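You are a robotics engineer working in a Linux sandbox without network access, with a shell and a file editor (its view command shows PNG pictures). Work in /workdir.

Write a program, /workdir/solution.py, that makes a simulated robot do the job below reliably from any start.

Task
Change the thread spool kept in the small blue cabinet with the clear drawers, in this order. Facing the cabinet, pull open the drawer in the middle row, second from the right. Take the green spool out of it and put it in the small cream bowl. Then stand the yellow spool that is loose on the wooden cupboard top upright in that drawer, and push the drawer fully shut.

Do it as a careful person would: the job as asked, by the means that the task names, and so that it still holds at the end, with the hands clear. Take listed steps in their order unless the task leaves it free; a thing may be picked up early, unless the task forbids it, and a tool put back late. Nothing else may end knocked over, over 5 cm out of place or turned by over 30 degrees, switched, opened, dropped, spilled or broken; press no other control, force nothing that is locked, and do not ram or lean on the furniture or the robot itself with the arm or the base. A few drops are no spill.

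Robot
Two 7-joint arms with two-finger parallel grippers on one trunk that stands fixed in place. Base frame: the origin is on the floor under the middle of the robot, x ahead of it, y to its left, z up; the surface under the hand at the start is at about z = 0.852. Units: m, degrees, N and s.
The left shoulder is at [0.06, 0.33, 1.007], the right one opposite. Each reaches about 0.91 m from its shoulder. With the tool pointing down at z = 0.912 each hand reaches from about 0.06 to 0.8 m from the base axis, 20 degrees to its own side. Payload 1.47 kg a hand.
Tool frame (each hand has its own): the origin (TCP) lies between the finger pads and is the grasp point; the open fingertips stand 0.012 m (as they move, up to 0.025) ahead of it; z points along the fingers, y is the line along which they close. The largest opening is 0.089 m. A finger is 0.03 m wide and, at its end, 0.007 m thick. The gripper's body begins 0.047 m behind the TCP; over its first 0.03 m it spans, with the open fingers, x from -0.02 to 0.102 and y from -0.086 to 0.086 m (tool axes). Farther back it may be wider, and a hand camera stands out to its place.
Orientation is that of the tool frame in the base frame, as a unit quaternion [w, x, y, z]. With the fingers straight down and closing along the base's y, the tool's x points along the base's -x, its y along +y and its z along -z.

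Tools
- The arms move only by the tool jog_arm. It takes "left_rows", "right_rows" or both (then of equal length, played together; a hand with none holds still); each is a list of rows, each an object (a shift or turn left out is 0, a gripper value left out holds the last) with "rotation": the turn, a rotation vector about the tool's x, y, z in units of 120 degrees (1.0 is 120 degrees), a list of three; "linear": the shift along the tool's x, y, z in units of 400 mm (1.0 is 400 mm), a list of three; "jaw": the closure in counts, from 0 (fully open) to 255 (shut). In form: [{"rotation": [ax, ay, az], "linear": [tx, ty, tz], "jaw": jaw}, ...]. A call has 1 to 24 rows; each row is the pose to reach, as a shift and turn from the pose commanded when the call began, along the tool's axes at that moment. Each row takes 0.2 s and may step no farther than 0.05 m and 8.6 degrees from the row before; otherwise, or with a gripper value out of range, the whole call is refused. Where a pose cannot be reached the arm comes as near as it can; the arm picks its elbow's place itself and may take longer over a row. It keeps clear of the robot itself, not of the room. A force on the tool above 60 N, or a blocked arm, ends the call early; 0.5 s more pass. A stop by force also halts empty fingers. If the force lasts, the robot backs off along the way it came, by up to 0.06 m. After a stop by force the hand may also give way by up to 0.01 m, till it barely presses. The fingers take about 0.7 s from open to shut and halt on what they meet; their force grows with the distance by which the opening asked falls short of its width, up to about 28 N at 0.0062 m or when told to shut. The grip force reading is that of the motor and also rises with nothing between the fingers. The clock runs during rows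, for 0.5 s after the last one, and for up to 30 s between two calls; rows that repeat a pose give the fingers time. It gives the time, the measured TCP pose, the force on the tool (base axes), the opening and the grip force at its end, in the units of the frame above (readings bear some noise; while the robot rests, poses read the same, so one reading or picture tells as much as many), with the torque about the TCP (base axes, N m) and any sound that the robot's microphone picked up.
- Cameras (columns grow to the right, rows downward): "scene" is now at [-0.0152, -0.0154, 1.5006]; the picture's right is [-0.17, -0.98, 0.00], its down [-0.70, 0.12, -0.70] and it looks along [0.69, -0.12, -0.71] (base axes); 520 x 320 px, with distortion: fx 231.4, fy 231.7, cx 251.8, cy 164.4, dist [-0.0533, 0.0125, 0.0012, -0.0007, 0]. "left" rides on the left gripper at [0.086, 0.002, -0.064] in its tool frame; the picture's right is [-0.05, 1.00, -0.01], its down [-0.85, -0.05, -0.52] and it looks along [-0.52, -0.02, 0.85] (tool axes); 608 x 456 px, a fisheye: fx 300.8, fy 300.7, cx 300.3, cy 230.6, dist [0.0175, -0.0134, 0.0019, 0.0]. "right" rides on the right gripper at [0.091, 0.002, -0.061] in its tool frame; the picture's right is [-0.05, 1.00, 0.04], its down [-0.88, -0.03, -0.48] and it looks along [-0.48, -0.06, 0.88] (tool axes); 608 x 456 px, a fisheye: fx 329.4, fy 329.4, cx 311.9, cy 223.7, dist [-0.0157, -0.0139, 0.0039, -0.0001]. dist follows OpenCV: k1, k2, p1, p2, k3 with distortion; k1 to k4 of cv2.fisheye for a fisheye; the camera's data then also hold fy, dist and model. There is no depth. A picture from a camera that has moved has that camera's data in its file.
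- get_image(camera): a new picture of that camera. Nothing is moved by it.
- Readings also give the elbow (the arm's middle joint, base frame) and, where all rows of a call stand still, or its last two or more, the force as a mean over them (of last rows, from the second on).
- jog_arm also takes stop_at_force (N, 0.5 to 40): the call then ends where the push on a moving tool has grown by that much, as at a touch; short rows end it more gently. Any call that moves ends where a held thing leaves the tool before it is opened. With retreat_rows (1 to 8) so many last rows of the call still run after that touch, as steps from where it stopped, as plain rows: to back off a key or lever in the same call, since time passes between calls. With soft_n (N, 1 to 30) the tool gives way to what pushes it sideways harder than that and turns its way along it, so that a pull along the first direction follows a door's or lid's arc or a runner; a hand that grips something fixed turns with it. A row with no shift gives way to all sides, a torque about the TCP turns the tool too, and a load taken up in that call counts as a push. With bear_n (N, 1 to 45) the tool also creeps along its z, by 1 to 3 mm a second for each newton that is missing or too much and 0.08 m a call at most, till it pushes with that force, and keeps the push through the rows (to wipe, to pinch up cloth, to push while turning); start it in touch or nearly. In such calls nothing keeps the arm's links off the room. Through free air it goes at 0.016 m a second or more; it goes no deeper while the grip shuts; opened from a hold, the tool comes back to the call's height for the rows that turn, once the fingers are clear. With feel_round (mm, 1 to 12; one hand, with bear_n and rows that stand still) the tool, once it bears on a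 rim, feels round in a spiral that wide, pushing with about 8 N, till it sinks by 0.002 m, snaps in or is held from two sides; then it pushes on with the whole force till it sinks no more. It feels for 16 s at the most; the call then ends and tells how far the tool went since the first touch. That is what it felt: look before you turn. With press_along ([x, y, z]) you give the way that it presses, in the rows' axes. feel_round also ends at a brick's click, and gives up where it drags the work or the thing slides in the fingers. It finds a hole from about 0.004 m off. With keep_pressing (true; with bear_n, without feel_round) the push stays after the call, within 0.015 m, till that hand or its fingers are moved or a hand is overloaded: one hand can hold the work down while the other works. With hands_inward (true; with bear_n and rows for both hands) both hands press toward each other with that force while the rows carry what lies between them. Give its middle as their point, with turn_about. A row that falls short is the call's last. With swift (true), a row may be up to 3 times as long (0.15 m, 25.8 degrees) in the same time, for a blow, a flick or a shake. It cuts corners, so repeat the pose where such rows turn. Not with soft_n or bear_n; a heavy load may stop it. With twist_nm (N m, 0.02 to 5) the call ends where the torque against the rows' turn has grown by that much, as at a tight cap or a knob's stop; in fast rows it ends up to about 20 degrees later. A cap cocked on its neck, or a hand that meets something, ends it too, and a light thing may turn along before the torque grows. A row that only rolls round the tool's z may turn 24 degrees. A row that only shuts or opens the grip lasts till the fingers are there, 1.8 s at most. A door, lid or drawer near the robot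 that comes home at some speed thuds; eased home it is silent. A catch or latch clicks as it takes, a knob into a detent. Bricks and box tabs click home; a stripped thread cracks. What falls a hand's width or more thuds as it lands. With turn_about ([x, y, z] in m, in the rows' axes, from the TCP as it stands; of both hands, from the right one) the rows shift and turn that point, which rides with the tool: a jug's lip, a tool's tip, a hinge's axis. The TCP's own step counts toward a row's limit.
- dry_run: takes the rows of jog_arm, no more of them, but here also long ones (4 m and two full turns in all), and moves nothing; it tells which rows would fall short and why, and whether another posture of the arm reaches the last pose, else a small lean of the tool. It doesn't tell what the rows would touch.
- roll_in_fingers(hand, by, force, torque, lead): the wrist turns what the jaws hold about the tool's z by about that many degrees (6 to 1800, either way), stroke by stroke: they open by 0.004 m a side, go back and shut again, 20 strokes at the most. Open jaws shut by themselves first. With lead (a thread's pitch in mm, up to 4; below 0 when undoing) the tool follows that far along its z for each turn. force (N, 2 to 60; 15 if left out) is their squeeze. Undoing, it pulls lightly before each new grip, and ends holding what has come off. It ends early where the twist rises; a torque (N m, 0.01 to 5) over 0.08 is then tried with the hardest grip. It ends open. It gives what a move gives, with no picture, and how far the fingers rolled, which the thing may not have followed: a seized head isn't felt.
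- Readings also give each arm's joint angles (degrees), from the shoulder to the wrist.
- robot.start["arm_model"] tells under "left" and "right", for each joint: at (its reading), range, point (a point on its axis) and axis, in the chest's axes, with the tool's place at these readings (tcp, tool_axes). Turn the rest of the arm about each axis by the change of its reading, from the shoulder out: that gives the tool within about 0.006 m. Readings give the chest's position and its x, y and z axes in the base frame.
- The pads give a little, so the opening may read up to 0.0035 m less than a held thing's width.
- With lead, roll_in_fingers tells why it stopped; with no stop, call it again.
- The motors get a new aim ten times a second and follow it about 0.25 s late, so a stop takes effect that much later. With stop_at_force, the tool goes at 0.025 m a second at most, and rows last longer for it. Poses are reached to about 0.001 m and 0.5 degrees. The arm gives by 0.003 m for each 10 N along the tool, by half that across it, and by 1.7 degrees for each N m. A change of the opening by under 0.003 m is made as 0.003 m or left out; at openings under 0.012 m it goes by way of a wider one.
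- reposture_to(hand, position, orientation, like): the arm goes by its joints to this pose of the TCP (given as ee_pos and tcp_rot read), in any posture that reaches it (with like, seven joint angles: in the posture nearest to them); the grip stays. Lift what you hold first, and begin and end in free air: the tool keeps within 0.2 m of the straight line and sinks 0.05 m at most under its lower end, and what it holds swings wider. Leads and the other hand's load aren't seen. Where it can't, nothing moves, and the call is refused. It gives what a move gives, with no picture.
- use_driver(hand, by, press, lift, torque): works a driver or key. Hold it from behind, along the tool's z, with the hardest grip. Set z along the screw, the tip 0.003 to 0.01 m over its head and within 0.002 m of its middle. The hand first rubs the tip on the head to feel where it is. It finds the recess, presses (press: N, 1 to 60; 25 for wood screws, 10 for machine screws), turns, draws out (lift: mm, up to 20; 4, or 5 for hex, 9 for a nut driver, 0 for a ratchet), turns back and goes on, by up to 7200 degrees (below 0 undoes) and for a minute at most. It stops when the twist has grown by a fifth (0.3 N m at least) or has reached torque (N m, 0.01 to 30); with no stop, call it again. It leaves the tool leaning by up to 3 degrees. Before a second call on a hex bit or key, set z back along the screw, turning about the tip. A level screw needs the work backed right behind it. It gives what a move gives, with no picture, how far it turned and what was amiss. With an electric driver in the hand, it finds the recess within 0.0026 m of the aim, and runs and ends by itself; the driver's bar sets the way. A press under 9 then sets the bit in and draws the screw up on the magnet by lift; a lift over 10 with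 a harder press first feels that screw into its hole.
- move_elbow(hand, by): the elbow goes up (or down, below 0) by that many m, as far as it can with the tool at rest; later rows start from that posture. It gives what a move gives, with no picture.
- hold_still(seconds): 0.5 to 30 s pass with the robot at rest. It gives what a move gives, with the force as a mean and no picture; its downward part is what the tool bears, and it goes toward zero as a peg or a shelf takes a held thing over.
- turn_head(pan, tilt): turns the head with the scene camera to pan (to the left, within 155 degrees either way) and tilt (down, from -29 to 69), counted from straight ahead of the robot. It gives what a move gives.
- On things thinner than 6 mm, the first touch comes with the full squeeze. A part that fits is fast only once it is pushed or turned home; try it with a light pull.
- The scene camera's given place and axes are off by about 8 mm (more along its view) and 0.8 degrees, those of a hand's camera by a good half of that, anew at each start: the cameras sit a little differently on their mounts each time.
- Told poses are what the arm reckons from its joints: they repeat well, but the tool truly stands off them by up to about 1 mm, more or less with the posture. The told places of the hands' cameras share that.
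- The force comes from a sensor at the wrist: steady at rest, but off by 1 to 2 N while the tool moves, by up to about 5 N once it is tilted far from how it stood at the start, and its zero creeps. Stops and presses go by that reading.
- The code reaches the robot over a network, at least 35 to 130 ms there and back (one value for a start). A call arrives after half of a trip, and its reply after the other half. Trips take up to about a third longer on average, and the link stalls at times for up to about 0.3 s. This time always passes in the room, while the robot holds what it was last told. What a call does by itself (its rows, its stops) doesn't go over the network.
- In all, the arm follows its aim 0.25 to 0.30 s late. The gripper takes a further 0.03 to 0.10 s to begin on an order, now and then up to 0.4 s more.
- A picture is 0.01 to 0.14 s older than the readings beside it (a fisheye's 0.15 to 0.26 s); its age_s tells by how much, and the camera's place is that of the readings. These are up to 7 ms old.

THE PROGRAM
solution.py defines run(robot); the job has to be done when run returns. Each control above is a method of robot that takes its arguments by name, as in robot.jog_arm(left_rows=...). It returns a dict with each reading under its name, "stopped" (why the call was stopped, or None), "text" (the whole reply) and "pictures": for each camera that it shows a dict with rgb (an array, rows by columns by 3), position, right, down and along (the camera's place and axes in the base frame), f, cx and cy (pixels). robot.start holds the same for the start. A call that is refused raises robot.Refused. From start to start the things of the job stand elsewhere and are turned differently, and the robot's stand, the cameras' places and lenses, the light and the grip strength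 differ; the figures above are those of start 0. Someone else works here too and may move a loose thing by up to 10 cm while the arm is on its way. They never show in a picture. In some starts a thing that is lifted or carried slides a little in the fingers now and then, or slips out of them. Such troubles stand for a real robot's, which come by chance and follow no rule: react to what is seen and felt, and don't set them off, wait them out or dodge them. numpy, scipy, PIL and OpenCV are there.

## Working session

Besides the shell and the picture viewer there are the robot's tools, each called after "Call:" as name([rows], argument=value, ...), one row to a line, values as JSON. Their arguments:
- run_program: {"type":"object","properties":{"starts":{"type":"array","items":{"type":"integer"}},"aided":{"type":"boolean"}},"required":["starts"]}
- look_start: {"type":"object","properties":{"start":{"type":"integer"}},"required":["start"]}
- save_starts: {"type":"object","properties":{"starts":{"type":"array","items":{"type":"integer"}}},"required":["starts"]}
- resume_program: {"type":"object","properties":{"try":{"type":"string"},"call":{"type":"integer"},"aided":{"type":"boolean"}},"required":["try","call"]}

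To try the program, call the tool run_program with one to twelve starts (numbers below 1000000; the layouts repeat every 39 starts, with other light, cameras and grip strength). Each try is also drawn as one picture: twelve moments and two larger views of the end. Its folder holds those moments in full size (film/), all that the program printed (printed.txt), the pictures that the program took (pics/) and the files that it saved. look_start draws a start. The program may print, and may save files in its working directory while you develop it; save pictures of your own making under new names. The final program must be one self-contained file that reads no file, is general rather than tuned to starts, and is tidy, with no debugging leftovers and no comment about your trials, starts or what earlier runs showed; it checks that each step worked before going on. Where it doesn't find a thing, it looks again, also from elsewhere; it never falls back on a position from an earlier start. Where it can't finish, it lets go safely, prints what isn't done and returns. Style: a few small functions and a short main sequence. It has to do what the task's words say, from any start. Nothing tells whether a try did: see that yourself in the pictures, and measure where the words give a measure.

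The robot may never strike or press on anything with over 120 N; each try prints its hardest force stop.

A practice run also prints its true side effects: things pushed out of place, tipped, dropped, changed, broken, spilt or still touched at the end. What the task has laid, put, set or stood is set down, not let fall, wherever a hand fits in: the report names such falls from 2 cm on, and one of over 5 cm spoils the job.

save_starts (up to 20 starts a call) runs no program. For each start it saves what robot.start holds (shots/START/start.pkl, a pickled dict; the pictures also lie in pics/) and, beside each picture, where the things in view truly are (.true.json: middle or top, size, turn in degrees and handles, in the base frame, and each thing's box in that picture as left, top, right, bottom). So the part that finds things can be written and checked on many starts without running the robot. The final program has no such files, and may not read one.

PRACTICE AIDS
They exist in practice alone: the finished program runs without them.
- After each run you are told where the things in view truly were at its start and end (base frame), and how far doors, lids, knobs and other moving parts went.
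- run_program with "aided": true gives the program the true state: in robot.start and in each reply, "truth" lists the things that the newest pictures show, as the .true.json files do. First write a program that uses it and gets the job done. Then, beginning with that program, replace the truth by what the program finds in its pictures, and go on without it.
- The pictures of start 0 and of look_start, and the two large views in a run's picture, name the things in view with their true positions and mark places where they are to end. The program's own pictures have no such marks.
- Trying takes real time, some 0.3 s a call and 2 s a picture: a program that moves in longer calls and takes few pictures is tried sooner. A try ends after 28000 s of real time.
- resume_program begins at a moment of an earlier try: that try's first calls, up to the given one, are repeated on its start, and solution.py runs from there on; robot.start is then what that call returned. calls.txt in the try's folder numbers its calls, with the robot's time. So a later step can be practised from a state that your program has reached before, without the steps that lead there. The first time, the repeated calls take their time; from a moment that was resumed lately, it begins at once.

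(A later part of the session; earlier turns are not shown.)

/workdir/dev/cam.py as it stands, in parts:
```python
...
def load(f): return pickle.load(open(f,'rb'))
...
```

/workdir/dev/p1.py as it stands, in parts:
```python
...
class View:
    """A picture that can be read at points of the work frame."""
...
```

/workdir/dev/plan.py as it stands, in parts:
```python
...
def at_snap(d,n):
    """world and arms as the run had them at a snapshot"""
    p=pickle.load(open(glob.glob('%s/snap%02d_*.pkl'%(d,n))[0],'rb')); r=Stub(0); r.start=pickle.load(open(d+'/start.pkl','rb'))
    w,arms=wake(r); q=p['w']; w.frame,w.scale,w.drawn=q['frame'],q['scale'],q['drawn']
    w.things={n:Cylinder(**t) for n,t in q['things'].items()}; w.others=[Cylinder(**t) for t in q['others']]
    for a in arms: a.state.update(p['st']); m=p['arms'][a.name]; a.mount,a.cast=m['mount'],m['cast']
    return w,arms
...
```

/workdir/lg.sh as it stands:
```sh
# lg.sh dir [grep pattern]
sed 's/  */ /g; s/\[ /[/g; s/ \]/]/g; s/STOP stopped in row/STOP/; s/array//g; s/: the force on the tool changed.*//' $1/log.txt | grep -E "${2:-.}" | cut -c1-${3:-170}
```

Call:
run_program(starts=[97,115,104,107,86,110,113,116], aided=true)

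```text
start 97: the program ran to its end; ended at 209 s after 121 calls; force stops 0; side effects: none; picture: runs/034_start97/film.png
truly, at the start (base frame, m): middle third trimmings cabinet drawer middle [0.653, 0.156, 0.925], slid to 0.0256 (shut 0.0, open 0.13); thread spool middle [0.652, 0.168, 0.932], turned -16.0 degrees; small bowl middle [0.397, 0.122, 0.853], turned -108.0 degrees; thread spool middle [0.592, -0.08, 0.851], turned 47.0 degrees; middle third trimmings cabinet drawer inside top [0.654, 0.156, 0.91], turned -92.0 degrees; button middle [0.634, 0.032, 0.982], turned 108.0 degrees; dial middle [0.488, -0.043, 0.877], turned to 0.0 degrees (shut 0.0, open 355.0); top right trimmings cabinet drawer middle [0.674, 0.049, 0.995], slid to 0.0 (shut 0.0, open 0.13); drying timer middle [0.488, -0.043, 0.846], turned -92.0 degrees; button middle [0.637, 0.04, 0.912], turned -39.0 degrees; middle right trimmings cabinet drawer middle [0.674, 0.049, 0.925], slid to 0.0 (shut 0.0, open 0.13); button middle [0.664, 0.058, 0.912], turned -58.0 degrees; button middle [0.654, 0.138, 0.982], turned -60.0 degrees; button middle [0.615, 0.038, 0.842], turned -85.0 degrees; top third trimmings cabinet drawer middle [0.678, 0.155, 0.995], slid to 0.0 (shut 0.0, open 0.13); water bottle cap middle [0.62, -0.372, 1.028], turned -92.0 degrees
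truly, at the end (base frame, m): middle third trimmings cabinet drawer middle [0.678, 0.155, 0.925], slid to -0.0 (shut 0.0, open 0.13); thread spool middle [0.399, 0.122, 0.858], turned -38.0 degrees; small bowl middle [0.397, 0.122, 0.853], turned -108.0 degrees; thread spool middle [0.651, 0.156, 0.932], turned 61.0 degrees; water bottle cap middle [0.62, -0.372, 1.028], turned -92.0 degrees; button middle [0.633, 0.275, 0.982], turned -92.0 degrees; button middle [0.637, 0.381, 0.982], turned -92.0 degrees; button middle [0.655, 0.296, 0.982], turned -23.0 degrees
truly, parts that move: middle third trimmings cabinet drawer slides from 0 (shut) to 130 (open) mm: 25.6 at the start, -0 to 129.6 on the way, -0 at the end; dial turns from 0 (shut) to 355 (open) degrees: 0 at the start, 0 to 0 on the way, 0 at the end; top right trimmings cabinet drawer slides from 0 (shut) to 130 (open) mm: 0 at the start, 0 to 0 on the way, 0 at the end; middle right trimmings cabinet drawer slides from 0 (shut) to 130 (open) mm: 0 at the start, 0 to 0 on the way, 0 at the end; top third trimmings cabinet drawer slides from 0 (shut) to 130 (open) mm: 0 at the start, 0 to 0 on the way, 0 at the end; spotlight switch rocker turns from -7 (shut) to 7 (open) degrees: 7 at the start, 7 to 7 on the way, 7 at the end; top second trimmings cabinet drawer slides from 0 (shut) to 130 (open) mm: 0 at the start, 0 to 0 on the way, 0 at the end; top left trimmings cabinet drawer slides from 0 (shut) to 130 (open) mm: 0 at the start, 0 to 0 on the way, 0 at the end
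The spool is changed and the drawer is shut.
cpu 24 calls 121

start 115: the program ran to its end; ended at 220 s after 130 calls; force stops 0; side effects: none; picture: runs/034_start115/film.png
truly, at the start (base frame, m): middle third trimmings cabinet drawer middle [0.668, 0.181, 0.872], slid to 0.0 (shut 0.0, open 0.121); small bowl middle [0.603, -0.067, 0.805], turned -105.0 degrees; thread spool middle [0.68, -0.179, 0.801], turned -122.0 degrees; button middle [0.614, 0.288, 0.925], turned -86.0 degrees; button middle [0.637, 0.173, 0.925], turned -126.0 degrees; button middle [0.653, 0.279, 0.925], turned 134.0 degrees; top second trimmings cabinet drawer middle [0.661, 0.279, 0.938], slid to 0.0 (shut 0.0, open 0.121); top third trimmings cabinet drawer middle [0.668, 0.181, 0.938], slid to 0.0 (shut 0.0, open 0.121); button middle [0.646, 0.104, 0.925], turned -34.0 degrees; button middle [0.655, 0.3, 0.925], turned -166.0 degrees; button middle [0.607, 0.387, 0.925], turned 94.0 degrees; button middle [0.683, 0.185, 0.925], turned 8.0 degrees; button middle [0.647, 0.07, 0.925], turned -73.0 degrees; button middle [0.628, 0.101, 0.86], turned 79.0 degrees; top left trimmings cabinet drawer middle [0.655, 0.378, 0.938], slid to 0.0 (shut 0.0, open 0.121); top right trimmings cabinet drawer middle [0.675, 0.082, 0.938], slid to 0.0 (shut 0.0, open 0.121)
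truly, at the end (base frame, m): middle third trimmings cabinet drawer middle [0.668, 0.181, 0.872], slid to -0.0 (shut 0.0, open 0.121); thread spool middle [0.602, -0.067, 0.808], turned 63.0 degrees; small bowl middle [0.603, -0.067, 0.805], turned -105.0 degrees; thread spool middle [0.642, 0.179, 0.878], turned -92.0 degrees; button middle [0.607, 0.387, 0.925], turned 94.0 degrees; button middle [0.614, 0.288, 0.925], turned -86.0 degrees
truly, parts that move: middle third trimmings cabinet drawer slides from 0 (shut) to 121 (open) mm: 0 at the start, 0 to 121.1 on the way, -0 at the end; top second trimmings cabinet drawer slides from 0 (shut) to 121 (open) mm: 0 at the start, 0 to 0 on the way, 0 at the end; top third trimmings cabinet drawer slides from 0 (shut) to 121 (open) mm: 0 at the start, 0 to 0 on the way, 0 at the end; top left trimmings cabinet drawer slides from 0 (shut) to 121 (open) mm: 0 at the start, 0 to 0 on the way, 0 at the end; top right trimmings cabinet drawer slides from 0 (shut) to 121 (open) mm: 0 at the start, 0 to 0 on the way, 0 at the end; middle left trimmings cabinet drawer slides from 0 (shut) to 121 (open) mm: 0 at the start, 0 to 0 on the way, 0 at the end; middle second trimmings cabinet drawer slides from 0 (shut) to 121 (open) mm: 0 at the start, 0 to 0 on the way, 0 at the end; dial turns from 0 (shut) to 355 (open) degrees: 0 at the start, 0 to 0 on the way, 0 at the end
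The spool is changed and the drawer is shut.
cpu 24 calls 130

start 104: the program ran to its end; ended at 114 s after 71 calls; force stops 0; side effects: none; picture: runs/034_start104/film.png
truly, at the start (base frame, m): middle third trimmings cabinet drawer middle [0.737, 0.227, 0.97], slid to 0.0 (shut 0.0, open 0.135); thread spool middle [0.682, 0.253, 0.979], turned 110.0 degrees; small bowl middle [0.677, -0.146, 0.892], turned -76.0 degrees; thread spool middle [0.448, -0.305, 0.894], turned -85.0 degrees; middle third trimmings cabinet drawer inside top [0.739, 0.227, 0.954], turned -87.0 degrees; dial middle [0.575, -0.342, 0.92], turned to 0.0 degrees (shut 0.0, open 355.0); button middle [0.692, 0.312, 1.029], turned 143.0 degrees; button middle [0.715, 0.203, 1.029], turned -41.0 degrees; button middle [0.726, 0.147, 1.029], turned -25.0 degrees; drying timer middle [0.575, -0.342, 0.887], turned -87.0 degrees; button middle [0.737, 0.093, 1.029], turned -114.0 degrees; top third trimmings cabinet drawer middle [0.737, 0.227, 1.042], slid to 0.0 (shut 0.0, open 0.135); top right trimmings cabinet drawer middle [0.742, 0.117, 1.042], slid to 0.0 (shut 0.0, open 0.135); water bottle cap middle [0.725, -0.324, 1.076], turned -87.0 degrees; button middle [0.734, 0.304, 1.029], turned -30.0 degrees; top second trimmings cabinet drawer middle [0.732, 0.337, 1.042], slid to 0.0 (shut 0.0, open 0.135)
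truly, at the end (base frame, m): middle third trimmings cabinet drawer middle [0.603, 0.22, 0.97], slid to 0.1344 (shut 0.0, open 0.135); thread spool middle [0.557, 0.25, 0.979], turned 143.0 degrees; small bowl middle [0.677, -0.146, 0.892], turned -76.0 degrees; thread spool middle [0.448, -0.305, 0.894], turned -85.0 degrees; middle third trimmings cabinet drawer inside top [0.605, 0.22, 0.954], turned -87.0 degrees; dial middle [0.575, -0.342, 0.92], turned to 0.0 degrees (shut 0.0, open 355.0); button middle [0.692, 0.312, 1.029], turned 143.0 degrees; button middle [0.674, 0.457, 1.029], turned -87.0 degrees; water bottle cap middle [0.725, -0.324, 1.076], turned -87.0 degrees; drying timer middle [0.575, -0.342, 0.887], turned -87.0 degrees
truly, parts that move: middle third trimmings cabinet drawer slides from 0 (shut) to 135 (open) mm: 0 at the start, 0 to 134.7 on the way, 134.4 at the end; dial turns from 0 (shut) to 355 (open) degrees: 0 at the start, 0 to 0 on the way, 0 at the end; top third trimmings cabinet drawer slides from 0 (shut) to 135 (open) mm: 0 at the start, 0 to 0 on the way, 0 at the end; top right trimmings cabinet drawer slides from 0 (shut) to 135 (open) mm: 0 at the start, 0 to 0 on the way, 0 at the end; top second trimmings cabinet drawer slides from 0 (shut) to 135 (open) mm: 0 at the start, 0 to 0 on the way, 0 at the end; top left trimmings cabinet drawer slides from 0 (shut) to 135 (open) mm: 0 at the start, 0 to 0 on the way, 0 at the end; middle right trimmings cabinet drawer slides from 0 (shut) to 135 (open) mm: 0 at the start, 0 to 0 on the way, 0 at the end; spotlight switch rocker turns from -7 (shut) to 7 (open) degrees: 7 at the start, 7 to 7 on the way, 7 at the end
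Trying again: no arm has room to get there
Trying again: no arm has room to get there
Trying again: no arm has room to get there
Trying again: no arm has room to get there
Trying again: no arm has room to get there
Trying again: no arm has room to get there
Trying again: no arm has room to get there
Trying again: no arm has room to get there
Trying again: no arm has room to get there
Trying again: no arm has room to get there
Trying again: no arm has room to get there
Trying again: no arm has room to get there
Trying again: no arm has room to get there
Not done: put the green spool in the bowl; stand the yellow spool in the drawer; shut the drawer
cpu 14 calls 71

start 107: the program ran to its end; ended at 124 s after 75 calls; force stops 0; side effects: none; picture: runs/034_start107/film.png
truly, at the start (base frame, m): middle third trimmings cabinet drawer middle [0.771, -0.313, 0.831], slid to 0.0 (shut 0.0, open 0.117); thread spool middle [0.747, -0.257, 0.838], turned -70.0 degrees; small bowl middle [0.675, -0.048, 0.765], turned -77.0 degrees; thread spool middle [0.603, -0.415, 0.764], turned 54.0 degrees; water bottle cap middle [0.436, -0.656, 0.913], turned -130.0 degrees; button middle [0.684, -0.365, 0.883], turned -131.0 degrees; top right trimmings cabinet drawer middle [0.709, -0.386, 0.895], slid to 0.0 (shut 0.0, open 0.117); dial middle [0.522, -0.352, 0.788], turned to 0.0 degrees (shut 0.0, open 355.0); water bottle middle [0.436, -0.656, 0.83], turned -130.0 degrees; drying timer middle [0.522, -0.352, 0.76], turned -130.0 degrees; button middle [0.685, -0.387, 0.819], turned -98.0 degrees; middle right trimmings cabinet drawer middle [0.709, -0.386, 0.831], slid to 0.0 (shut 0.0, open 0.117); button middle [0.725, -0.299, 0.883],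 turned 63.0 degrees; top third trimmings cabinet drawer middle [0.771, -0.313, 0.895], slid to 0.0 (shut 0.0, open 0.117); bottom right trimmings cabinet drawer middle [0.709, -0.386, 0.768], slid to 0.0 (shut 0.0, open 0.117); button middle [0.683, -0.34, 0.756], turned -70.0 degrees
truly, at the end (base frame, m): middle third trimmings cabinet drawer middle [0.682, -0.237, 0.831], slid to 0.1173 (shut 0.0, open 0.117); thread spool middle [0.67, -0.19, 0.838], turned -6.0 degrees; small bowl middle [0.675, -0.048, 0.765], turned -77.0 degrees; thread spool middle [0.603, -0.415, 0.764], turned 54.0 degrees; middle third trimmings cabinet drawer inside top [0.683, -0.238, 0.818], turned -130.0 degrees
truly, parts that move: middle third trimmings cabinet drawer slides from 0 (shut) to 117 (open) mm: 0 at the start, 0 to 117.4 on the way, 117.3 at the end; top right trimmings cabinet drawer slides from 0 (shut) to 117 (open) mm: 0 at the start, 0 to 0 on the way, 0 at the end; dial turns from 0 (shut) to 355 (open) degrees: 0 at the start, 0 to 0 on the way, 0 at the end; middle right trimmings cabinet drawer slides from 0 (shut) to 117 (open) mm: 0 at the start, 0 to 0 on the way, 0 at the end; top third trimmings cabinet drawer slides from 0 (shut) to 117 (open) mm: 0 at the start, 0 to 0 on the way, 0 at the end; bottom right trimmings cabinet drawer slides from 0 (shut) to 117 (open) mm: 0 at the start, 0 to 0 on the way, 0 at the end; top second trimmings cabinet drawer slides from 0 (shut) to 117 (open) mm: 0 at the start, 0 to 0 on the way, 0 at the end; spotlight switch rocker turns from -7 (shut) to 7 (open) degrees: 7 at the start, 7 to 7 on the way, 7 at the end
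Trying again: no arm has room to get there
Trying again: no arm has room to get there
Trying again: no arm has room to get there
Trying again: no arm has room to get there
Trying again: no arm has room to get there
Trying again: no arm has room to get there
Trying again: no arm has room to get there
Trying again: no arm has room to get there
Trying again: no arm has room to get there
Trying again: no arm has room to get there
Trying again: no arm has room to get there
Trying again: no arm has room to get there
Trying again: no arm has room to get there
Not done: put the green spool in the bowl; stand the yellow spool in the drawer; shut the drawer
cpu 14 calls 75

start 86: the program ran to its end; ended at 793 s after 464 calls; force stops 0; side effects: thread spool tipped; picture: runs/034_start86/film.png
truly, at the start (base frame, m): middle third trimmings cabinet drawer middle [0.571, 0.601, 0.924], slid to 0.0258 (shut 0.0, open 0.129); thread spool middle [0.541, 0.56, 0.93], turned 146.0 degrees; small bowl middle [0.473, 0.484, 0.851], turned 171.0 degrees; thread spool middle [0.796, 0.517, 0.849], turned 175.0 degrees; button middle [0.471, 0.668, 0.981], turned -45.0 degrees
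truly, at the end (base frame, m): middle third trimmings cabinet drawer middle [0.497, 0.529, 0.924], slid to 0.1292 (shut 0.0, open 0.129); thread spool middle [0.473, 0.484, 0.856], turned 141.0 degrees; small bowl middle [0.474, 0.484, 0.851], turned 171.0 degrees; thread spool middle [0.476, 0.482, 0.923], turned 125.0 degrees; middle third trimmings cabinet drawer inside top [0.498, 0.53, 0.909], turned -45.0 degrees
truly, parts that move: middle third trimmings cabinet drawer slides from 0 (shut) to 129 (open) mm: 25.8 at the start, 24 to 129.3 on the way, 129.2 at the end; dial turns from 0 (shut) to 355 (open) degrees: 0 at the start, 0 to 0 on the way, 0 at the end; top right trimmings cabinet drawer slides from 0 (shut) to 129 (open) mm: 0 at the start, 0 to 0 on the way, 0 at the end; middle right trimmings cabinet drawer slides from 0 (shut) to 129 (open) mm: 0 at the start, 0 to 0 on the way, 0 at the end; top third trimmings cabinet drawer slides from 0 (shut) to 129 (open) mm: 0 at the start, 0 to 0 on the way, 0 at the end; bottom right trimmings cabinet drawer slides from 0 (shut) to 129 (open) mm: 0 at the start, 0 to 0 on the way, 0 at the end; top second trimmings cabinet drawer slides from 0 (shut) to 129 (open) mm: 0 at the start, 0 to 0 on the way, 0 at the end; top left trimmings cabinet drawer slides from 0 (shut) to 129 (open) mm: 0 at the start, 0 to 0 on the way, 0 at the end
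Trying again: something is in the way
Trying again: the yellow spool is not to be seen
Trying again: the yellow spool is not to be seen
Trying again: the yellow spool is not to be seen
Trying again: the yellow spool is not to be seen
Trying again: the yellow spool is not to be seen
Trying again: the yellow spool is not to be seen
Trying again: the yellow spool is not to be seen
Trying again: the spool was not felt
Trying again: no arm has room to get there
Trying again: no arm has room to get there
Trying again: no arm has room to get there
Not done: stand the yellow spool in the drawer; shut the drawer
cpu 98 calls 464

start 110: the program ran to its end; ended at 322 s after 185 calls; force stops 0; side effects: none; picture: runs/034_start110/film.png
truly, at the start (base frame, m): middle third trimmings cabinet drawer middle [0.669, 0.142, 0.956], slid to 0.0265 (shut 0.0, open 0.133); small bowl middle [0.455, 0.331, 0.88], turned 106.0 degrees; thread spool middle [0.41, 0.178, 0.879], turned -179.0 degrees; middle third trimmings cabinet drawer inside top [0.671, 0.142, 0.941], turned -89.0 degrees; dial middle [0.517, -0.147, 0.908], turned to 0.0 degrees (shut 0.0, open 355.0); drying timer middle [0.517, -0.147, 0.875], turned -89.0 degrees; button middle [0.639, 0.371, 1.014], turned -89.0 degrees; button middle [0.668, 0.022, 1.014], turned -68.0 degrees; top right trimmings cabinet drawer middle [0.698, 0.035, 1.028], slid to 0.0 (shut 0.0, open 0.133); button middle [0.658, 0.251, 1.014], turned -53.0 degrees; button middle [0.682, 0.359, 1.014], turned 131.0 degrees; top left trimmings cabinet drawer middle [0.691, 0.36, 1.028], slid to 0.0 (shut 0.0, open 0.133); button middle [0.675, 0.275, 1.014], turned -21.0 degrees; button middle [0.699,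 0.065, 1.014], turned -46.0 degrees; middle right trimmings cabinet drawer middle [0.698, 0.035, 0.956], slid to 0.0 (shut 0.0, open 0.133); top second trimmings cabinet drawer middle [0.693, 0.251, 1.028], slid to 0.0 (shut 0.0, open 0.133)
truly, at the end (base frame, m): middle third trimmings cabinet drawer middle [0.696, 0.143, 0.956], slid to -0.0 (shut 0.0, open 0.133); thread spool middle [0.452, 0.329, 0.886], turned -39.0 degrees; small bowl middle [0.456, 0.331, 0.88], turned 106.0 degrees; thread spool middle [0.67, 0.141, 0.963], turned 177.0 degrees; water bottle cap middle [0.672, -0.399, 1.069], turned -89.0 degrees; button middle [0.639, 0.371, 1.014], turned -89.0 degrees; button middle [0.658, 0.251, 1.014], turned -53.0 degrees; button middle [0.675, 0.275, 1.014], turned -21.0 degrees; top left trimmings cabinet drawer middle [0.691, 0.36, 1.028], slid to 0.0 (shut 0.0, open 0.133); dial middle [0.517, -0.147, 0.908], turned to 0.0 degrees (shut 0.0, open 355.0); top second trimmings cabinet drawer middle [0.693, 0.251, 1.028], slid to 0.0 (shut 0.0, open 0.133)
truly, parts that move: middle third trimmings cabinet drawer slides from 0 (shut) to 133 (open) mm: 26.5 at the start, -0 to 132.6 on the way, -0 at the end; dial turns from 0 (shut) to 355 (open) degrees: 0 at the start, 0 to 0 on the way, 0 at the end; top right trimmings cabinet drawer slides from 0 (shut) to 133 (open) mm: 0 at the start, 0 to 0 on the way, 0 at the end; top left trimmings cabinet drawer slides from 0 (shut) to 133 (open) mm: 0 at the start, 0 to 0 on the way, 0 at the end; middle right trimmings cabinet drawer slides from 0 (shut) to 133 (open) mm: 0 at the start, 0 to 0 on the way, 0 at the end; top second trimmings cabinet drawer slides from 0 (shut) to 133 (open)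 mm: 0 at the start, 0 to 0 on the way, 0 at the end; top third trimmings cabinet drawer slides from 0 (shut) to 133 (open) mm: 0 at the start, 0 to 0 on the way, 0 at the end; spotlight switch rocker turns from -7 (shut) to 7 (open) degrees: 7 at the start, 7 to 7 on the way, 7 at the end
The spool is changed and the drawer is shut.
cpu 41 calls 185

start 113: the program ran to its end; ended at 315 s after 181 calls; force stops 0; side effects: none; picture: runs/034_start113/film.png
truly, at the start (base frame, m): middle third trimmings cabinet drawer middle [0.695, 0.118, 0.931], slid to 0.0 (shut 0.0, open 0.13); small bowl middle [0.621, -0.188, 0.857], turned -97.0 degrees; thread spool middle [0.378, -0.413, 0.857], turned -105.0 degrees; dial middle [0.468, -0.338, 0.883], turned to 0.0 degrees (shut 0.0, open 355.0); drying timer middle [0.468, -0.338, 0.852], turned -96.0 degrees; water bottle cap middle [0.608, -0.405, 1.043], turned -96.0 degrees; button middle [0.657, 0.241, 0.987], turned -96.0 degrees; button middle [0.667, 0.101, 0.987], turned -85.0 degrees; top third trimmings cabinet drawer middle [0.695, 0.118, 1.001], slid to 0.0 (shut 0.0, open 0.13); button middle [0.698, 0.138, 0.987], turned -46.0 degrees; button middle [0.697, 0.224, 0.987], turned -56.0 degrees; top second trimmings cabinet drawer middle [0.705, 0.223, 1.001], slid to 0.0 (shut 0.0, open 0.13); top right trimmings cabinet drawer middle [0.685, 0.012, 1.001], slid to 0.0 (shut 0.0, open 0.13); water bottle middle [0.608, -0.405, 0.941], turned -96.0 degrees; button middle [0.706, 0.249, 0.987], turned -30.0 degrees; button middle [0.667, 0.346, 0.987], turned -96.0 degrees
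truly, at the end (base frame, m): middle third trimmings cabinet drawer middle [0.695, 0.118, 0.931], slid to -0.0 (shut 0.0, open 0.13); thread spool middle [0.618, -0.187, 0.864], turned 46.0 degrees; small bowl middle [0.621, -0.188, 0.857], turned -97.0 degrees; thread spool middle [0.672, 0.119, 0.939], turned -56.0 degrees; water bottle cap middle [0.608, -0.405, 1.043], turned -96.0 degrees; dial middle [0.468, -0.338, 0.883], turned to 0.0 degrees (shut 0.0, open 355.0); drying timer middle [0.468, -0.338, 0.852], turned -96.0 degrees; button middle [0.667, 0.346, 0.987], turned -96.0 degrees; button middle [0.657, 0.241, 0.987], turned -96.0 degrees; water bottle middle [0.608, -0.405, 0.941], turned -96.0 degrees
truly, parts that move: middle third trimmings cabinet drawer slides from 0 (shut) to 130 (open) mm: 0 at the start, 0 to 129.6 on the way, -0 at the end; dial turns from 0 (shut) to 355 (open) degrees: 0 at the start, 0 to 0 on the way, 0 at the end; top third trimmings cabinet drawer slides from 0 (shut) to 130 (open) mm: 0 at the start, 0 to 0 on the way, 0 at the end; top second trimmings cabinet drawer slides from 0 (shut) to 130 (open) mm: 0 at the start, 0 to 0 on the way, 0 at the end; top right trimmings cabinet drawer slides from 0 (shut) to 130 (open) mm: 0 at the start, 0 to 0 on the way, 0 at the end; top left trimmings cabinet drawer slides from 0 (shut) to 130 (open) mm: 0 at the start, 0 to 0 on the way, 0 at the end; middle right trimmings cabinet drawer slides from 0 (shut) to 130 (open) mm: 0 at the start, 0 to 0 on the way, 0 at the end; spotlight switch rocker turns from -7 (shut) to 7 (open) degrees: 7 at the start, 7 to 7 on the way, 7 at the end
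The spool is changed and the drawer is shut.
cpu 38 calls 181

start 116: the program ran to its end; ended at 200 s after 121 calls; force stops 0; side effects: none; picture: runs/034_start116/film.png
truly, at the start (base frame, m): middle third trimmings cabinet drawer middle [0.629, 0.241, 0.942], slid to 0.0251 (shut 0.0, open 0.131); thread spool middle [0.57, 0.26, 0.949], turned -3.0 degrees; small bowl middle [0.43, 0.251, 0.868], turned -103.0 degrees; thread spool middle [0.421, 0.108, 0.866], turned 17.0 degrees; middle third trimmings cabinet drawer inside top [0.631, 0.241, 0.927], turned -84.0 degrees; button middle [0.581, 0.464, 1.0], turned -84.0 degrees; button middle [0.624, 0.456, 1.0], turned -44.0 degrees; top left trimmings cabinet drawer middle [0.633, 0.457, 1.013], slid to 0.0 (shut 0.0, open 0.131); button middle [0.592, 0.357, 1.0], turned -84.0 degrees; middle left trimmings cabinet drawer middle [0.633, 0.457, 0.942], slid to 0.0 (shut 0.0, open 0.131); button middle [0.667, 0.447, 1.0], turned -4.0 degrees; crayon middle [0.632, 0.484, 0.931], turned 3.0 degrees; top second trimmings cabinet drawer middle [0.643, 0.35, 1.013], slid to 0.0 (shut 0.0, open 0.131); crayon middle [0.635, 0.457, 0.931], turned 6.0 degrees; crayon middle [0.637, 0.429, 0.931], turned 9.0 degrees; crayon middle [0.63, 0.38, 0.931], turned -8.0 degrees
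truly, at the end (base frame, m): middle third trimmings cabinet drawer middle [0.654, 0.243, 0.942], slid to -0.0 (shut 0.0, open 0.131); thread spool middle [0.431, 0.251, 0.873], turned -2.0 degrees; small bowl middle [0.43, 0.251, 0.868], turned -103.0 degrees; thread spool middle [0.623, 0.241, 0.949], turned 61.0 degrees; button middle [0.592, 0.357, 1.0], turned -84.0 degrees; button middle [0.581, 0.464, 1.0], turned -84.0 degrees; button middle [0.61, 0.271, 1.0], turned -119.0 degrees; button middle [0.62, 0.325, 1.0], turned -13.0 degrees; top second trimmings cabinet drawer middle [0.643, 0.35, 1.013], slid to 0.0 (shut 0.0, open 0.131); water bottle cap middle [0.669, -0.293, 1.047], turned -84.0 degrees; top left trimmings cabinet drawer middle [0.633, 0.457, 1.013], slid to 0.0 (shut 0.0, open 0.131); top third trimmings cabinet drawer middle [0.654, 0.243, 1.013], slid to 0.0 (shut 0.0, open 0.131); button middle [0.639, 0.217, 1.0], turned -62.0 degrees; button middle [0.664, 0.271, 1.0], turned 28.0 degrees; dial middle [0.511, -0.182, 0.894], turned to 0.0 degrees (shut 0.0, open 355.0); button middle [0.639, 0.151, 1.0], turned -50.0 degrees
truly, parts that move: middle third trimmings cabinet drawer slides from 0 (shut) to 131 (open) mm: 25.1 at the start, 0 to 131.1 on the way, -0 at the end; top left trimmings cabinet drawer slides from 0 (shut) to 131 (open) mm: 0 at the start, 0 to 0 on the way, 0 at the end; middle left trimmings cabinet drawer slides from 0 (shut) to 131 (open) mm: 0 at the start, 0 to 0 on the way, 0 at the end; top second trimmings cabinet drawer slides from 0 (shut) to 131 (open) mm: 0 at the start, 0 to 0 on the way, 0 at the end; middle second trimmings cabinet drawer slides from 0 (shut) to 131 (open) mm: 0 at the start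, 0 to 0 on the way, 0 at the end; top third trimmings cabinet drawer slides from 0 (shut) to 131 (open) mm: 0 at the start, 0 to 0 on the way, 0 at the end; top right trimmings cabinet drawer slides from 0 (shut) to 131 (open) mm: 0 at the start, 0 to 0 on the way, 0 at the end; dial turns from 0 (shut) to 355 (open) degrees: 0 at the start, 0 to 0 on the way, 0 at the end
The spool is changed and the drawer is shut.
cpu 22 calls 121
```

```bash
cd /workdir && for s in 104 107; do sh lg.sh runs/034_start$s '^#' 150 | sed -n 1,16p; echo; done; sh lg.sh runs/034_start86 '^#|STOP' 170 | sed -n 1,45p
```

```text
# cab 6.59 1.018 err [-7.8 2. -0.2]
# cab 0.7 1.018 err [0.1 0.6 -0.]
# cab 1.07 1.01 err [1.5 0.5 1.6]
# see bowl 9 q 0 [-2.5 369.2 21.9 66.8 43.9] True err [1.8 0.7 1.1 0.8 -3.1] 0
# others [-46.5 552. 42.7 235.] [103.7 564.1 36.3 75.]
# see yellow 9 q 0 [231.9 516.6 22.7 14.5 45.3] True err [0.1 -0.1 -0.1 -0.5 -4.7] 0
# drawer 0.0 [0.0]
# way ('left', ([0, 35]), 'gap 6.5 mark -5.1')
# see bowl 1 q 0 [1.4 369.3 24.3 63.4 48.6] True err [5.7 0.8 3.5 -2.6 1.6] 0
# see green 1 q 0 [105.2 -29. 107.4 14.5 45.8] True err [-1.1 1.1 -0.4 -0.5 -4.2] 0
# see green 1 q 0 [105.2 -29.7 108.4 15.3 47.7] True err [-1.1 0.4 0.6 0.3 -2.3] 0
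# way ('left', ([0, 5]), 'gap 4.8 mark -16.8')
# way None
#! Trying again: no arm has room to get there
# way None
#! Trying again: no arm has room to get there

# cab 5.34 0.875 err [-9.7 -2.6 -6.4]
# cab 0.62 0.89 err [-0.4 0.2 -1.1]
# cab 0.98 0.878 err [1.3 2.2 1.6]
# see bowl 9 q 0 [172.6 -138.6 20.4 54.5 40.9] True err [-0.9 2.4 1.8 0.5 -3.1] 0
# others [-45.4 483.7 38.4 235.] [91. 190. 31.8 70.]
# see yellow 9 q 0 [-9.7 186.5 19.5 12.6 38.9] True err [0. 1.5 1.8 0.6 -2.1] 0
# drawer 0.0 [0.0]
# way ('right', ([0, 35]), 'gap 7.4 mark -5.0')
# see bowl 1 q 0 [174.4 -140.9 20.9 53.2 41.8] True err [0.8 0.2 2.2 -0.8 -2.2] 0
# see green 1 q 0 [100.9 -28.2 93.4 11.6 39.8] True err [0.7 0.6 1.7 -0.4 -1.2] 0
# see green 1 q 0 [100.6 -28.3 93.9 11.9 40.8] True err [0.4 0.5 2.2 -0.1 -0.2] 0
# way ('right', ([0, 10]), 'gap 3.6 mark -19.2')
# way None
#! Trying again: no arm has room to get there
# way None
#! Trying again: no arm has room to get there

# cab 4.86 0.961 err [-4.7 -1.2 0.4]
# cab 0.6 0.977 err [0.5 1.2 0.1]
# cab 1.05 0.972 err [0.8 0.6 1.4]
# see bowl 9 q 0 [99.7 14.8 21.7 65.9 43.4] True err [-0.4 1. -0.1 0.4 -2.6] 0
# others [-43. 529.8 41.5 235.] [55.5 364.3 34.7 65.]
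# see yellow 9 q 0 [-149.4 218.9 21.5 14.2 43.] True err [3. 1. 1.7 0.2 1.] 0
# drawer 24.0 [25.8]
# way ('left', ([0, 35]), 'gap 12.0 mark -4.5')
49 86.2 jog l 10 [155.8 -1.1 115.5] [0 35] F [-0.3 -7.4 0.2] op 60.7 q[-17 -32 2 161 -39 25 -118] STOP 11 (left hand)
# see bowl 1 q 0 [103. 14.9 23.6 63.7 47.3] True err [2.8 1.1 1.9 -1.8 1.3] 0
# see green 1 q 0 [101.7 7.7 102.8 14.1 42.7] True err [-0.6 0.3 2. 0.1 0.7] 0
# see green 1 q 0 [101.6 7.6 102.6 14.2 42.5] True err [-0.6 0.1 1.9 0.2 0.5] 0
# way ('left', ([0, 0]), 'gap 7.4 mark -12.7')
# see green 1 q 0 [101.8 7.8 102.7 14.4 42.7] True err [-0.4 0.3 2. 0.4 0.7] 0
# way ('left', ([-34, 0]), 'gap 12.0 mark -4.1')
76 131.7 jog l 3 [210.3 358.7 40.7] [-34 0] F [0.5 -0.1 0.8] op 27.1 q[14 30 2 91 -1 58 -152] load [0.3 -0.8 -0.9] tilt 0 STOP 14 (left hand)
# see bowl 1 q 0 [102.6 14.7 23.7 63.9 47.4] True err [2.4 0.8 1.9 -1.6 1.4] 0
# see green 1 q 0 [210.6 358.8 21.3 13.5 42.6] True err [0. 0.9 1.5 -0.5 0.6] 0
# way ('left', ([0, 35]), 'gap 12.0 mark -4.6')
# see bowl 1 q 0 [102.4 14.6 23.7 63.8 47.4] True err [2.2 0.8 1.9 -1.7 1.4] 0
# see green 1 q 0 [210.6 358.8 21.4 13.5 42.7] True err [0. 0.9 1.6 -0.5 0.7] 0
# way ('left', ([0, 20]), 'gap 12.0 mark -12.0')
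# see green 1 q 0 [210.5 358.8 22. 14. 44.1] True err [-0. 0.9 2.3 -0. 2.1] 0
# way ('left', ([32, 20]), 'gap 11.6 mark -4.1')
# see bowl 1 q 0 [103.1 16.3 23.7 62.9 47.3] True err [3. 2.5 1.9 -2.6 1.3] 0
116 223.8 jog l 3 [102. 15.2 50.3] [32 20] F [-0.2 -0.2 0.7] op 27.1 q[-12 -3 -1 139 -29 38 -94] load [-1.6 -1.2 -3.4] tilt 3 STOP 15 (left hand)
# see bowl 1 q 0 [102. 15.3 23.7 63.7 47.4] True err [2.6 0.8 1.9 -1.8 1.4] 0
# see green 1 q 0 [101.9 14.1 31.6 14. 42.4] True err [1.8 0.3 4.9 0. 0.4] 0
# see yellow 1 q 0 [-152.9 219.1 20.8 14. 41.7] True err [-0.5 1.2 1.1 -0. -0.3] 0
# drawer 22.0 [24.6]
# way ('left', ([0, 35]), 'gap 12.0 mark -4.5')
143 267.7 jog l 10 [155. -1.1 114.7] [0 35] F [0.2 -7.8 0.5] op 60.7 q[-18 -32 2 161 -39 24 -117] STOP 10 (left hand)
# see yellow 1 q 0 [-153.7 218.6 21.3 14.2 42.5] True err [-1.3 0.6 1.5 0.2 0.5] 0
# way ('left', ([30, 40]), 'gap 12.0 mark -13.2')
# see yellow 1 q 0 [-152.4 218.7 22. 13.8 44.] True err [-0. 0.8 2.2 -0.2 2.] 0
# way ('left', ([9, 40]), 'gap 6.9 mark -4.7')
163 305.8 jog l 10 [82.4 1.2 188.4] [9 40] F [-0.3 -0. 1.1] op 0.0 q[-14 -23 -1 144 -45 34 -109] load [23.2 20.5 -68.6] tilt 90 STOP 3 (left hand): the held thing left th
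#! Trying again: something is in the way
# way ('left', ([0, 35]), 'gap 12.0 mark -4.5')
# drawer 22.0 [24.9]
# way ('left', ([0, 35]), 'gap 12.0 mark -4.5')
184 347.4 jog l 10 [155.4 -1. 114.8] [0 35] F [-0.1 -7.5 0.4] op 60.7 q[-17 -32 2 161 -38 25 -118] STOP 10 (left hand)
# see yellow 1 q 0 [44.8 28.9 14.8 14.8 42.3] False err [-55.4 15. -12. 0.8 0.3] 0
# see yellow 1 q 0 None None
# see yellow 1 q 0 None None
```

```bash
cd /workdir && sh lg.sh runs/034_start86 '.' 200 | sed -n '/^155 /,/^166 /p'; sh lg.sh runs/034_start86 'SNAP|see yellow' 130 | sed -n '/^18[0-9] SNAP/,$p' | paste - - | head -14; cat dev/off.py | head -40
```

```text
155 SNAP 28 left
# see yellow 1 q 0 [-152.4 218.7 22. 13.8 44.] True err [-0. 0.8 2.2 -0.2 2.] 0
156 292.0 jog l 5 [-148.4 220.8 47.1] [30 40] F [0.1 -0.1 1.2] op 46.0 q[-3 57 -2 54 -41 60 -90] 
157 293.0 jog l j255 [-148.3 220.8 47.] [30 40] F [0.3 -0.1 0.9] op 27.1 q[-3 57 -2 54 -41 60 -90] load [0.8 -0. -1.2] tilt 0 
158 294.9 jog l [-148.8 221.1 107.] [30 40] F [-0.1 0.1 0.6] op 27.1 q[-3 55 -1 49 -40 66 -95] load [0.6 0.3 -2.2] tilt 0 
159 297.3 jog l [-119. 222.2 199.9] [30 40] F [-0.1 0.1 0.7] op 27.1 q[-1 46 0 49 -38 73 -99] load [1.2 0.1 -2.1] tilt 0 
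# way ('left', ([9, 40]), 'gap 6.9 mark -4.7')
160 298.5 rep l [-114.9 218.8 266.4] [34 41] F [0.4 -0.1 1.8] op 27.1 dq 0 load [0.1 0.4 -1.9] tilt 5 
161 300.4 rep l [-30.3 109.6 304.9] [21 41] F [-0.2 -0.4 0.7] op 27.1 dq 0 load [0.2 0.9 -1.2] tilt 2 
162 302.9 rep l [112.3 1.2 229.] [9 40] F [0. 0. 1.] op 27.1 dq 1 load [1.2 0.2 -5.2] tilt 0 
163 305.8 jog l 10 [82.4 1.2 188.4] [9 40] F [-0.3 -0. 1.1] op 0.0 q[-14 -23 -1 144 -45 34 -109] load [23.2 20.5 -68.6] tilt 90 STOP 3 (left hand): the held thing left the tool; the comman 
165 307.8 jog l [82.6 1.2 188.4] [9 40] F [0. -0.1 1.2] op 0.0 q[-14 -23 -1 144 -45 34 -109] 
166 309.4 jog l [113. 0.6 228.4] [10 40] F [0. -0.3 0.6] op 0.0 q[-11 -31 0 143 -39 43 -113] 
import sys,pickle,time,json,glob; sys.path.insert(0,'/workdir/dev')
from vis0 import true_cab,cab_from,load,save,truth
for _p in '12': exec(compile(open(f'/workdir/dev/p{_p}.py').read(),f'/workdir/dev/p{_p}.py','exec'))
class FakeArm:
    def __init__(s,world,name): s.world=world; s.name=name; s.mount=np.eye(4)
    def at(s,st):
        q=st[s.name+'_tcp_rot']; T=pose(st[s.name+'_ee_pos']); T[:3,:3]=Rotation.from_quat([*q[1:],q[0]]).as_matrix()
        s.tool=inv(s.world.frame)@T; s.opening=st[s.name+'_opening']; return s
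def cab_err(w,x):
    E=inv(pose(x[:3],(np.degrees(x[3]),0,0)))@w.frame
    return np.r_[(moved(E,np.array([[0,0,0.115*w.scale]]))[0]-[0,0,0.115*x[4]])*1000,np.degrees(E[1,0]),(w.scale/x[4]-1)*100]
import re,os
np.set_printoptions(precision=3,suppress=True,linewidth=200)
def true_world(s):
    x=true_cab(s); w=World(); w.frame=pose(x[:3],(np.degrees(x[3]),0,0)); w.scale=x[4]; return w
def run_views(d,cal=True):
    s=int(d.rstrip('/').split('start')[-1]); w=true_world(s)
    arms={n:FakeArm(w,n) for n in('left','right')}; V=[]
    for f in sorted(glob.glob(d+'/snap*.pkl')):
        p=pickle.load(open(f,'rb')); a=arms[p['cam']].at(p['st']) if p['cam'] in arms else None
        v=View(p['pic'],w,a); v.st=p['st']; v.name=f[5:].replace('.pkl','').replace('start','s').replace('snap',''); V.append(v)
    for a in arms.values():
        vs=[v for v in V if v.arm is a and v.opening>0.08][:3]
        if vs and cal: calibrate(a,vs)
        if vs: a.cast=np.nanmedian([[v.reader(t)(drawer_outlines(0.012)[1::2]*w.scale) for t in v.tints] for v in vs],(0,2))
    for v in V:
        if v.arm: v.hidden[:]=0; v.hide_fingers()
    return s,w,V
def things(v,name):
    return [dict(t,at=(inv(v.world.frame)@[*t['centre'],1])[:3]) for t in v.st.get('truth',[]) if t['name']==name]
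def zoom(v,P,half=None,size=380,marks=()):
    u=stack(*v.pixels(P)); c=(u.max(0)+u.min(0))/2; half=half or 0.8*np.ptp(u,axis=0).max(); g=size/2/half
    M=np.array([[g,0,size/2-g*c[0]],[0,g,size/2-g*c[1]]])
    im=cv2.warpAffine(np.ascontiguousarray(v.picture['rgb']),M,(size,size),flags=cv2.INTER_CUBIC)
    for Q,col in((P,(255,0,0)),*marks):
        for p in stack(*v.pixels(Q))@M[:,:2].T+M[:,2]: cv2.circle(im,tuple(np.int32(np.round(p))),1,col,-1)
    return im
def cyl(T,r,h,share=.77):
    a=np.linspace(0,6.283,24,endpoint=False)
    return moved(T,np.vstack([stack(r*np.cos(a),r*np.sin(a),z) for z in(-h/2,h/2)]))
```

```bash
cd /workdir && sh lg.sh runs/034_start86 'SNAP|see yellow|^#!|^# way' 130 | sed -n '/SNAP 29/,$p' | sed 's/# see yellow 1 q 0//' | tr '\n' ' ' | cut -c1-3000; cat > /tmp/v1.py <<'E'
exec(open('/workdir/dev/plan.py').read())
def snapview(d,n):
    w,arms=at_snap(d,n); p=pickle.load(open(glob.glob('%s/snap%02d_*.pkl'%(d,n))[0],'rb'))
    v=View(p['pic'],w,arms[p['cam']=='right']); v.st=p['st']; return w,arms,v
E
cat > /tmp/v2.py <<'E'
exec(open('/tmp/v1.py').read())
ims=[]
for n in (30,31,32,33):
    w,arms,v=snapview('runs/034_start86',n); ims.append(v.picture['rgb'])
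cv2.imwrite('/tmp/o.png',np.vstack([np.hstack(ims[:2]),np.hstack(ims[2:])])[...,::-1])
E
python3 /tmp/v2.py
```

```text
177 SNAP 29 left # way ('left', ([0, 35]), 'gap 12.0 mark -4.5') 190 SNAP 30 left  [44.8 28.9 14.8 14.8 42.3] False err [-55.4 15. -12. 0.8 0.3] 0 193 SNAP 31 left  None None 196 SNAP 32 left  None None 200 SNAP 33 left  None None 204 SNAP 34 left  None None 207 SNAP 35 left  None None # way ('left', ([0, 35]), 'gap 12.0 mark -4.6') #! Trying again: the yellow spool is not to be seen 219 SNAP 36 left  None None 222 SNAP 37 left  None None 225 SNAP 38 left  None None 228 SNAP 39 left  None None 232 SNAP 40 left  None None 236 SNAP 41 left  None None 239 SNAP 42 left  None None 242 SNAP 43 left # way ('left', ([0, 35]), 'gap 12.0 mark -4.5') #! Trying again: the yellow spool is not to be seen 255 SNAP 44 left  None None 258 SNAP 45 left  None None 261 SNAP 46 left  [45. 27.5 14.8 14.8 42.5] False err [-55.2 13.7 -12. 0.8 0.5] 0 264 SNAP 47 left  None None 267 SNAP 48 left  None None 271 SNAP 49 left  None None 275 SNAP 50 left  None None 278 SNAP 51 left  None None # way ('left', ([0, 35]), 'gap 12.0 mark -4.6') #! Trying again: the yellow spool is not to be seen 290 SNAP 52 left  None None 293 SNAP 53 left  None None 296 SNAP 54 left  None None 299 SNAP 55 left  None None 303 SNAP 56 left  None None 307 SNAP 57 left  None None 310 SNAP 58 left  None None 313 SNAP 59 left # way ('left', ([0, 35]), 'gap 12.0 mark -4.5') #! Trying again: the yellow spool is not to be seen 326 SNAP 60 left  None None 329 SNAP 61 left  None None 332 SNAP 62 left  [45.6 26.9 14.8 14.8 42.1] False err [-54.5 13.1 -12. 0.8 0.1] 0 335 SNAP 63 left  None None 338 SNAP 64 left  None None 342 SNAP 65 left  None None 346 SNAP 66 left  None None 349 SNAP 67 left  None None # way ('left',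 ([0, 35]), 'gap 12.0 mark -4.6') #! Trying again: the yellow spool is not to be seen 361 SNAP 68 left  None None 364 SNAP 69 left  None None 367 SNAP 70 left  None None 370 SNAP 71 left  None None 374 SNAP 72 left  None None 378 SNAP 73 left  None None 381 SNAP 74 left  None None 384 SNAP 75 left # way ('left', ([0, 35]), 'gap 12.0 mark -4.5') #! Trying again: the yellow spool is not to be seen 397 SNAP 76 left  None None 400 SNAP 77 left  None None 403 SNAP 78 left  [45. 25.8 14.9 14.9 42.5] False err [-55.2 11.9 -11.8 0.9 0.5] 0 406 SNAP 79 left  [85.9 -67.2 14.5 14.5 44.9] False err [-14.3 -81. -12.3 0.5 2.9] 0 # way ('left', ([0, 35]), 'gap 12.0 mark -4.6') 417 SNAP 80 left  None None 420 SNAP 81 left  None None 423 SNAP 82 left  None None 426 SNAP 83 left  None None 430 SNAP 84 left  None None 434 SNAP 85 left  None None 437 SNAP 86 left  None None 440 SNAP 87 left # way ('left', ([0, 35]), 'gap 12.0 mark -4.5') #! Trying again: the yellow spool is not to be seen 453 SNAP 88 left  [-10.3 75.5 14.1 14.1 41.6] False err [-110.4 61.6 -12.7 0.1 -0.4] 0 456 SNAP 89 left  [100.6 18.4 95.6 14.2 43.5] False err [1.2 1. 1.9 0.2 1.5] 90 # way ('left', ([0, 15]), 'gap 9.3 mark -2.6') #! Trying again: the spool was not felt # way None #! Trying again: no arm has room to get there # way None #! Trying 
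```

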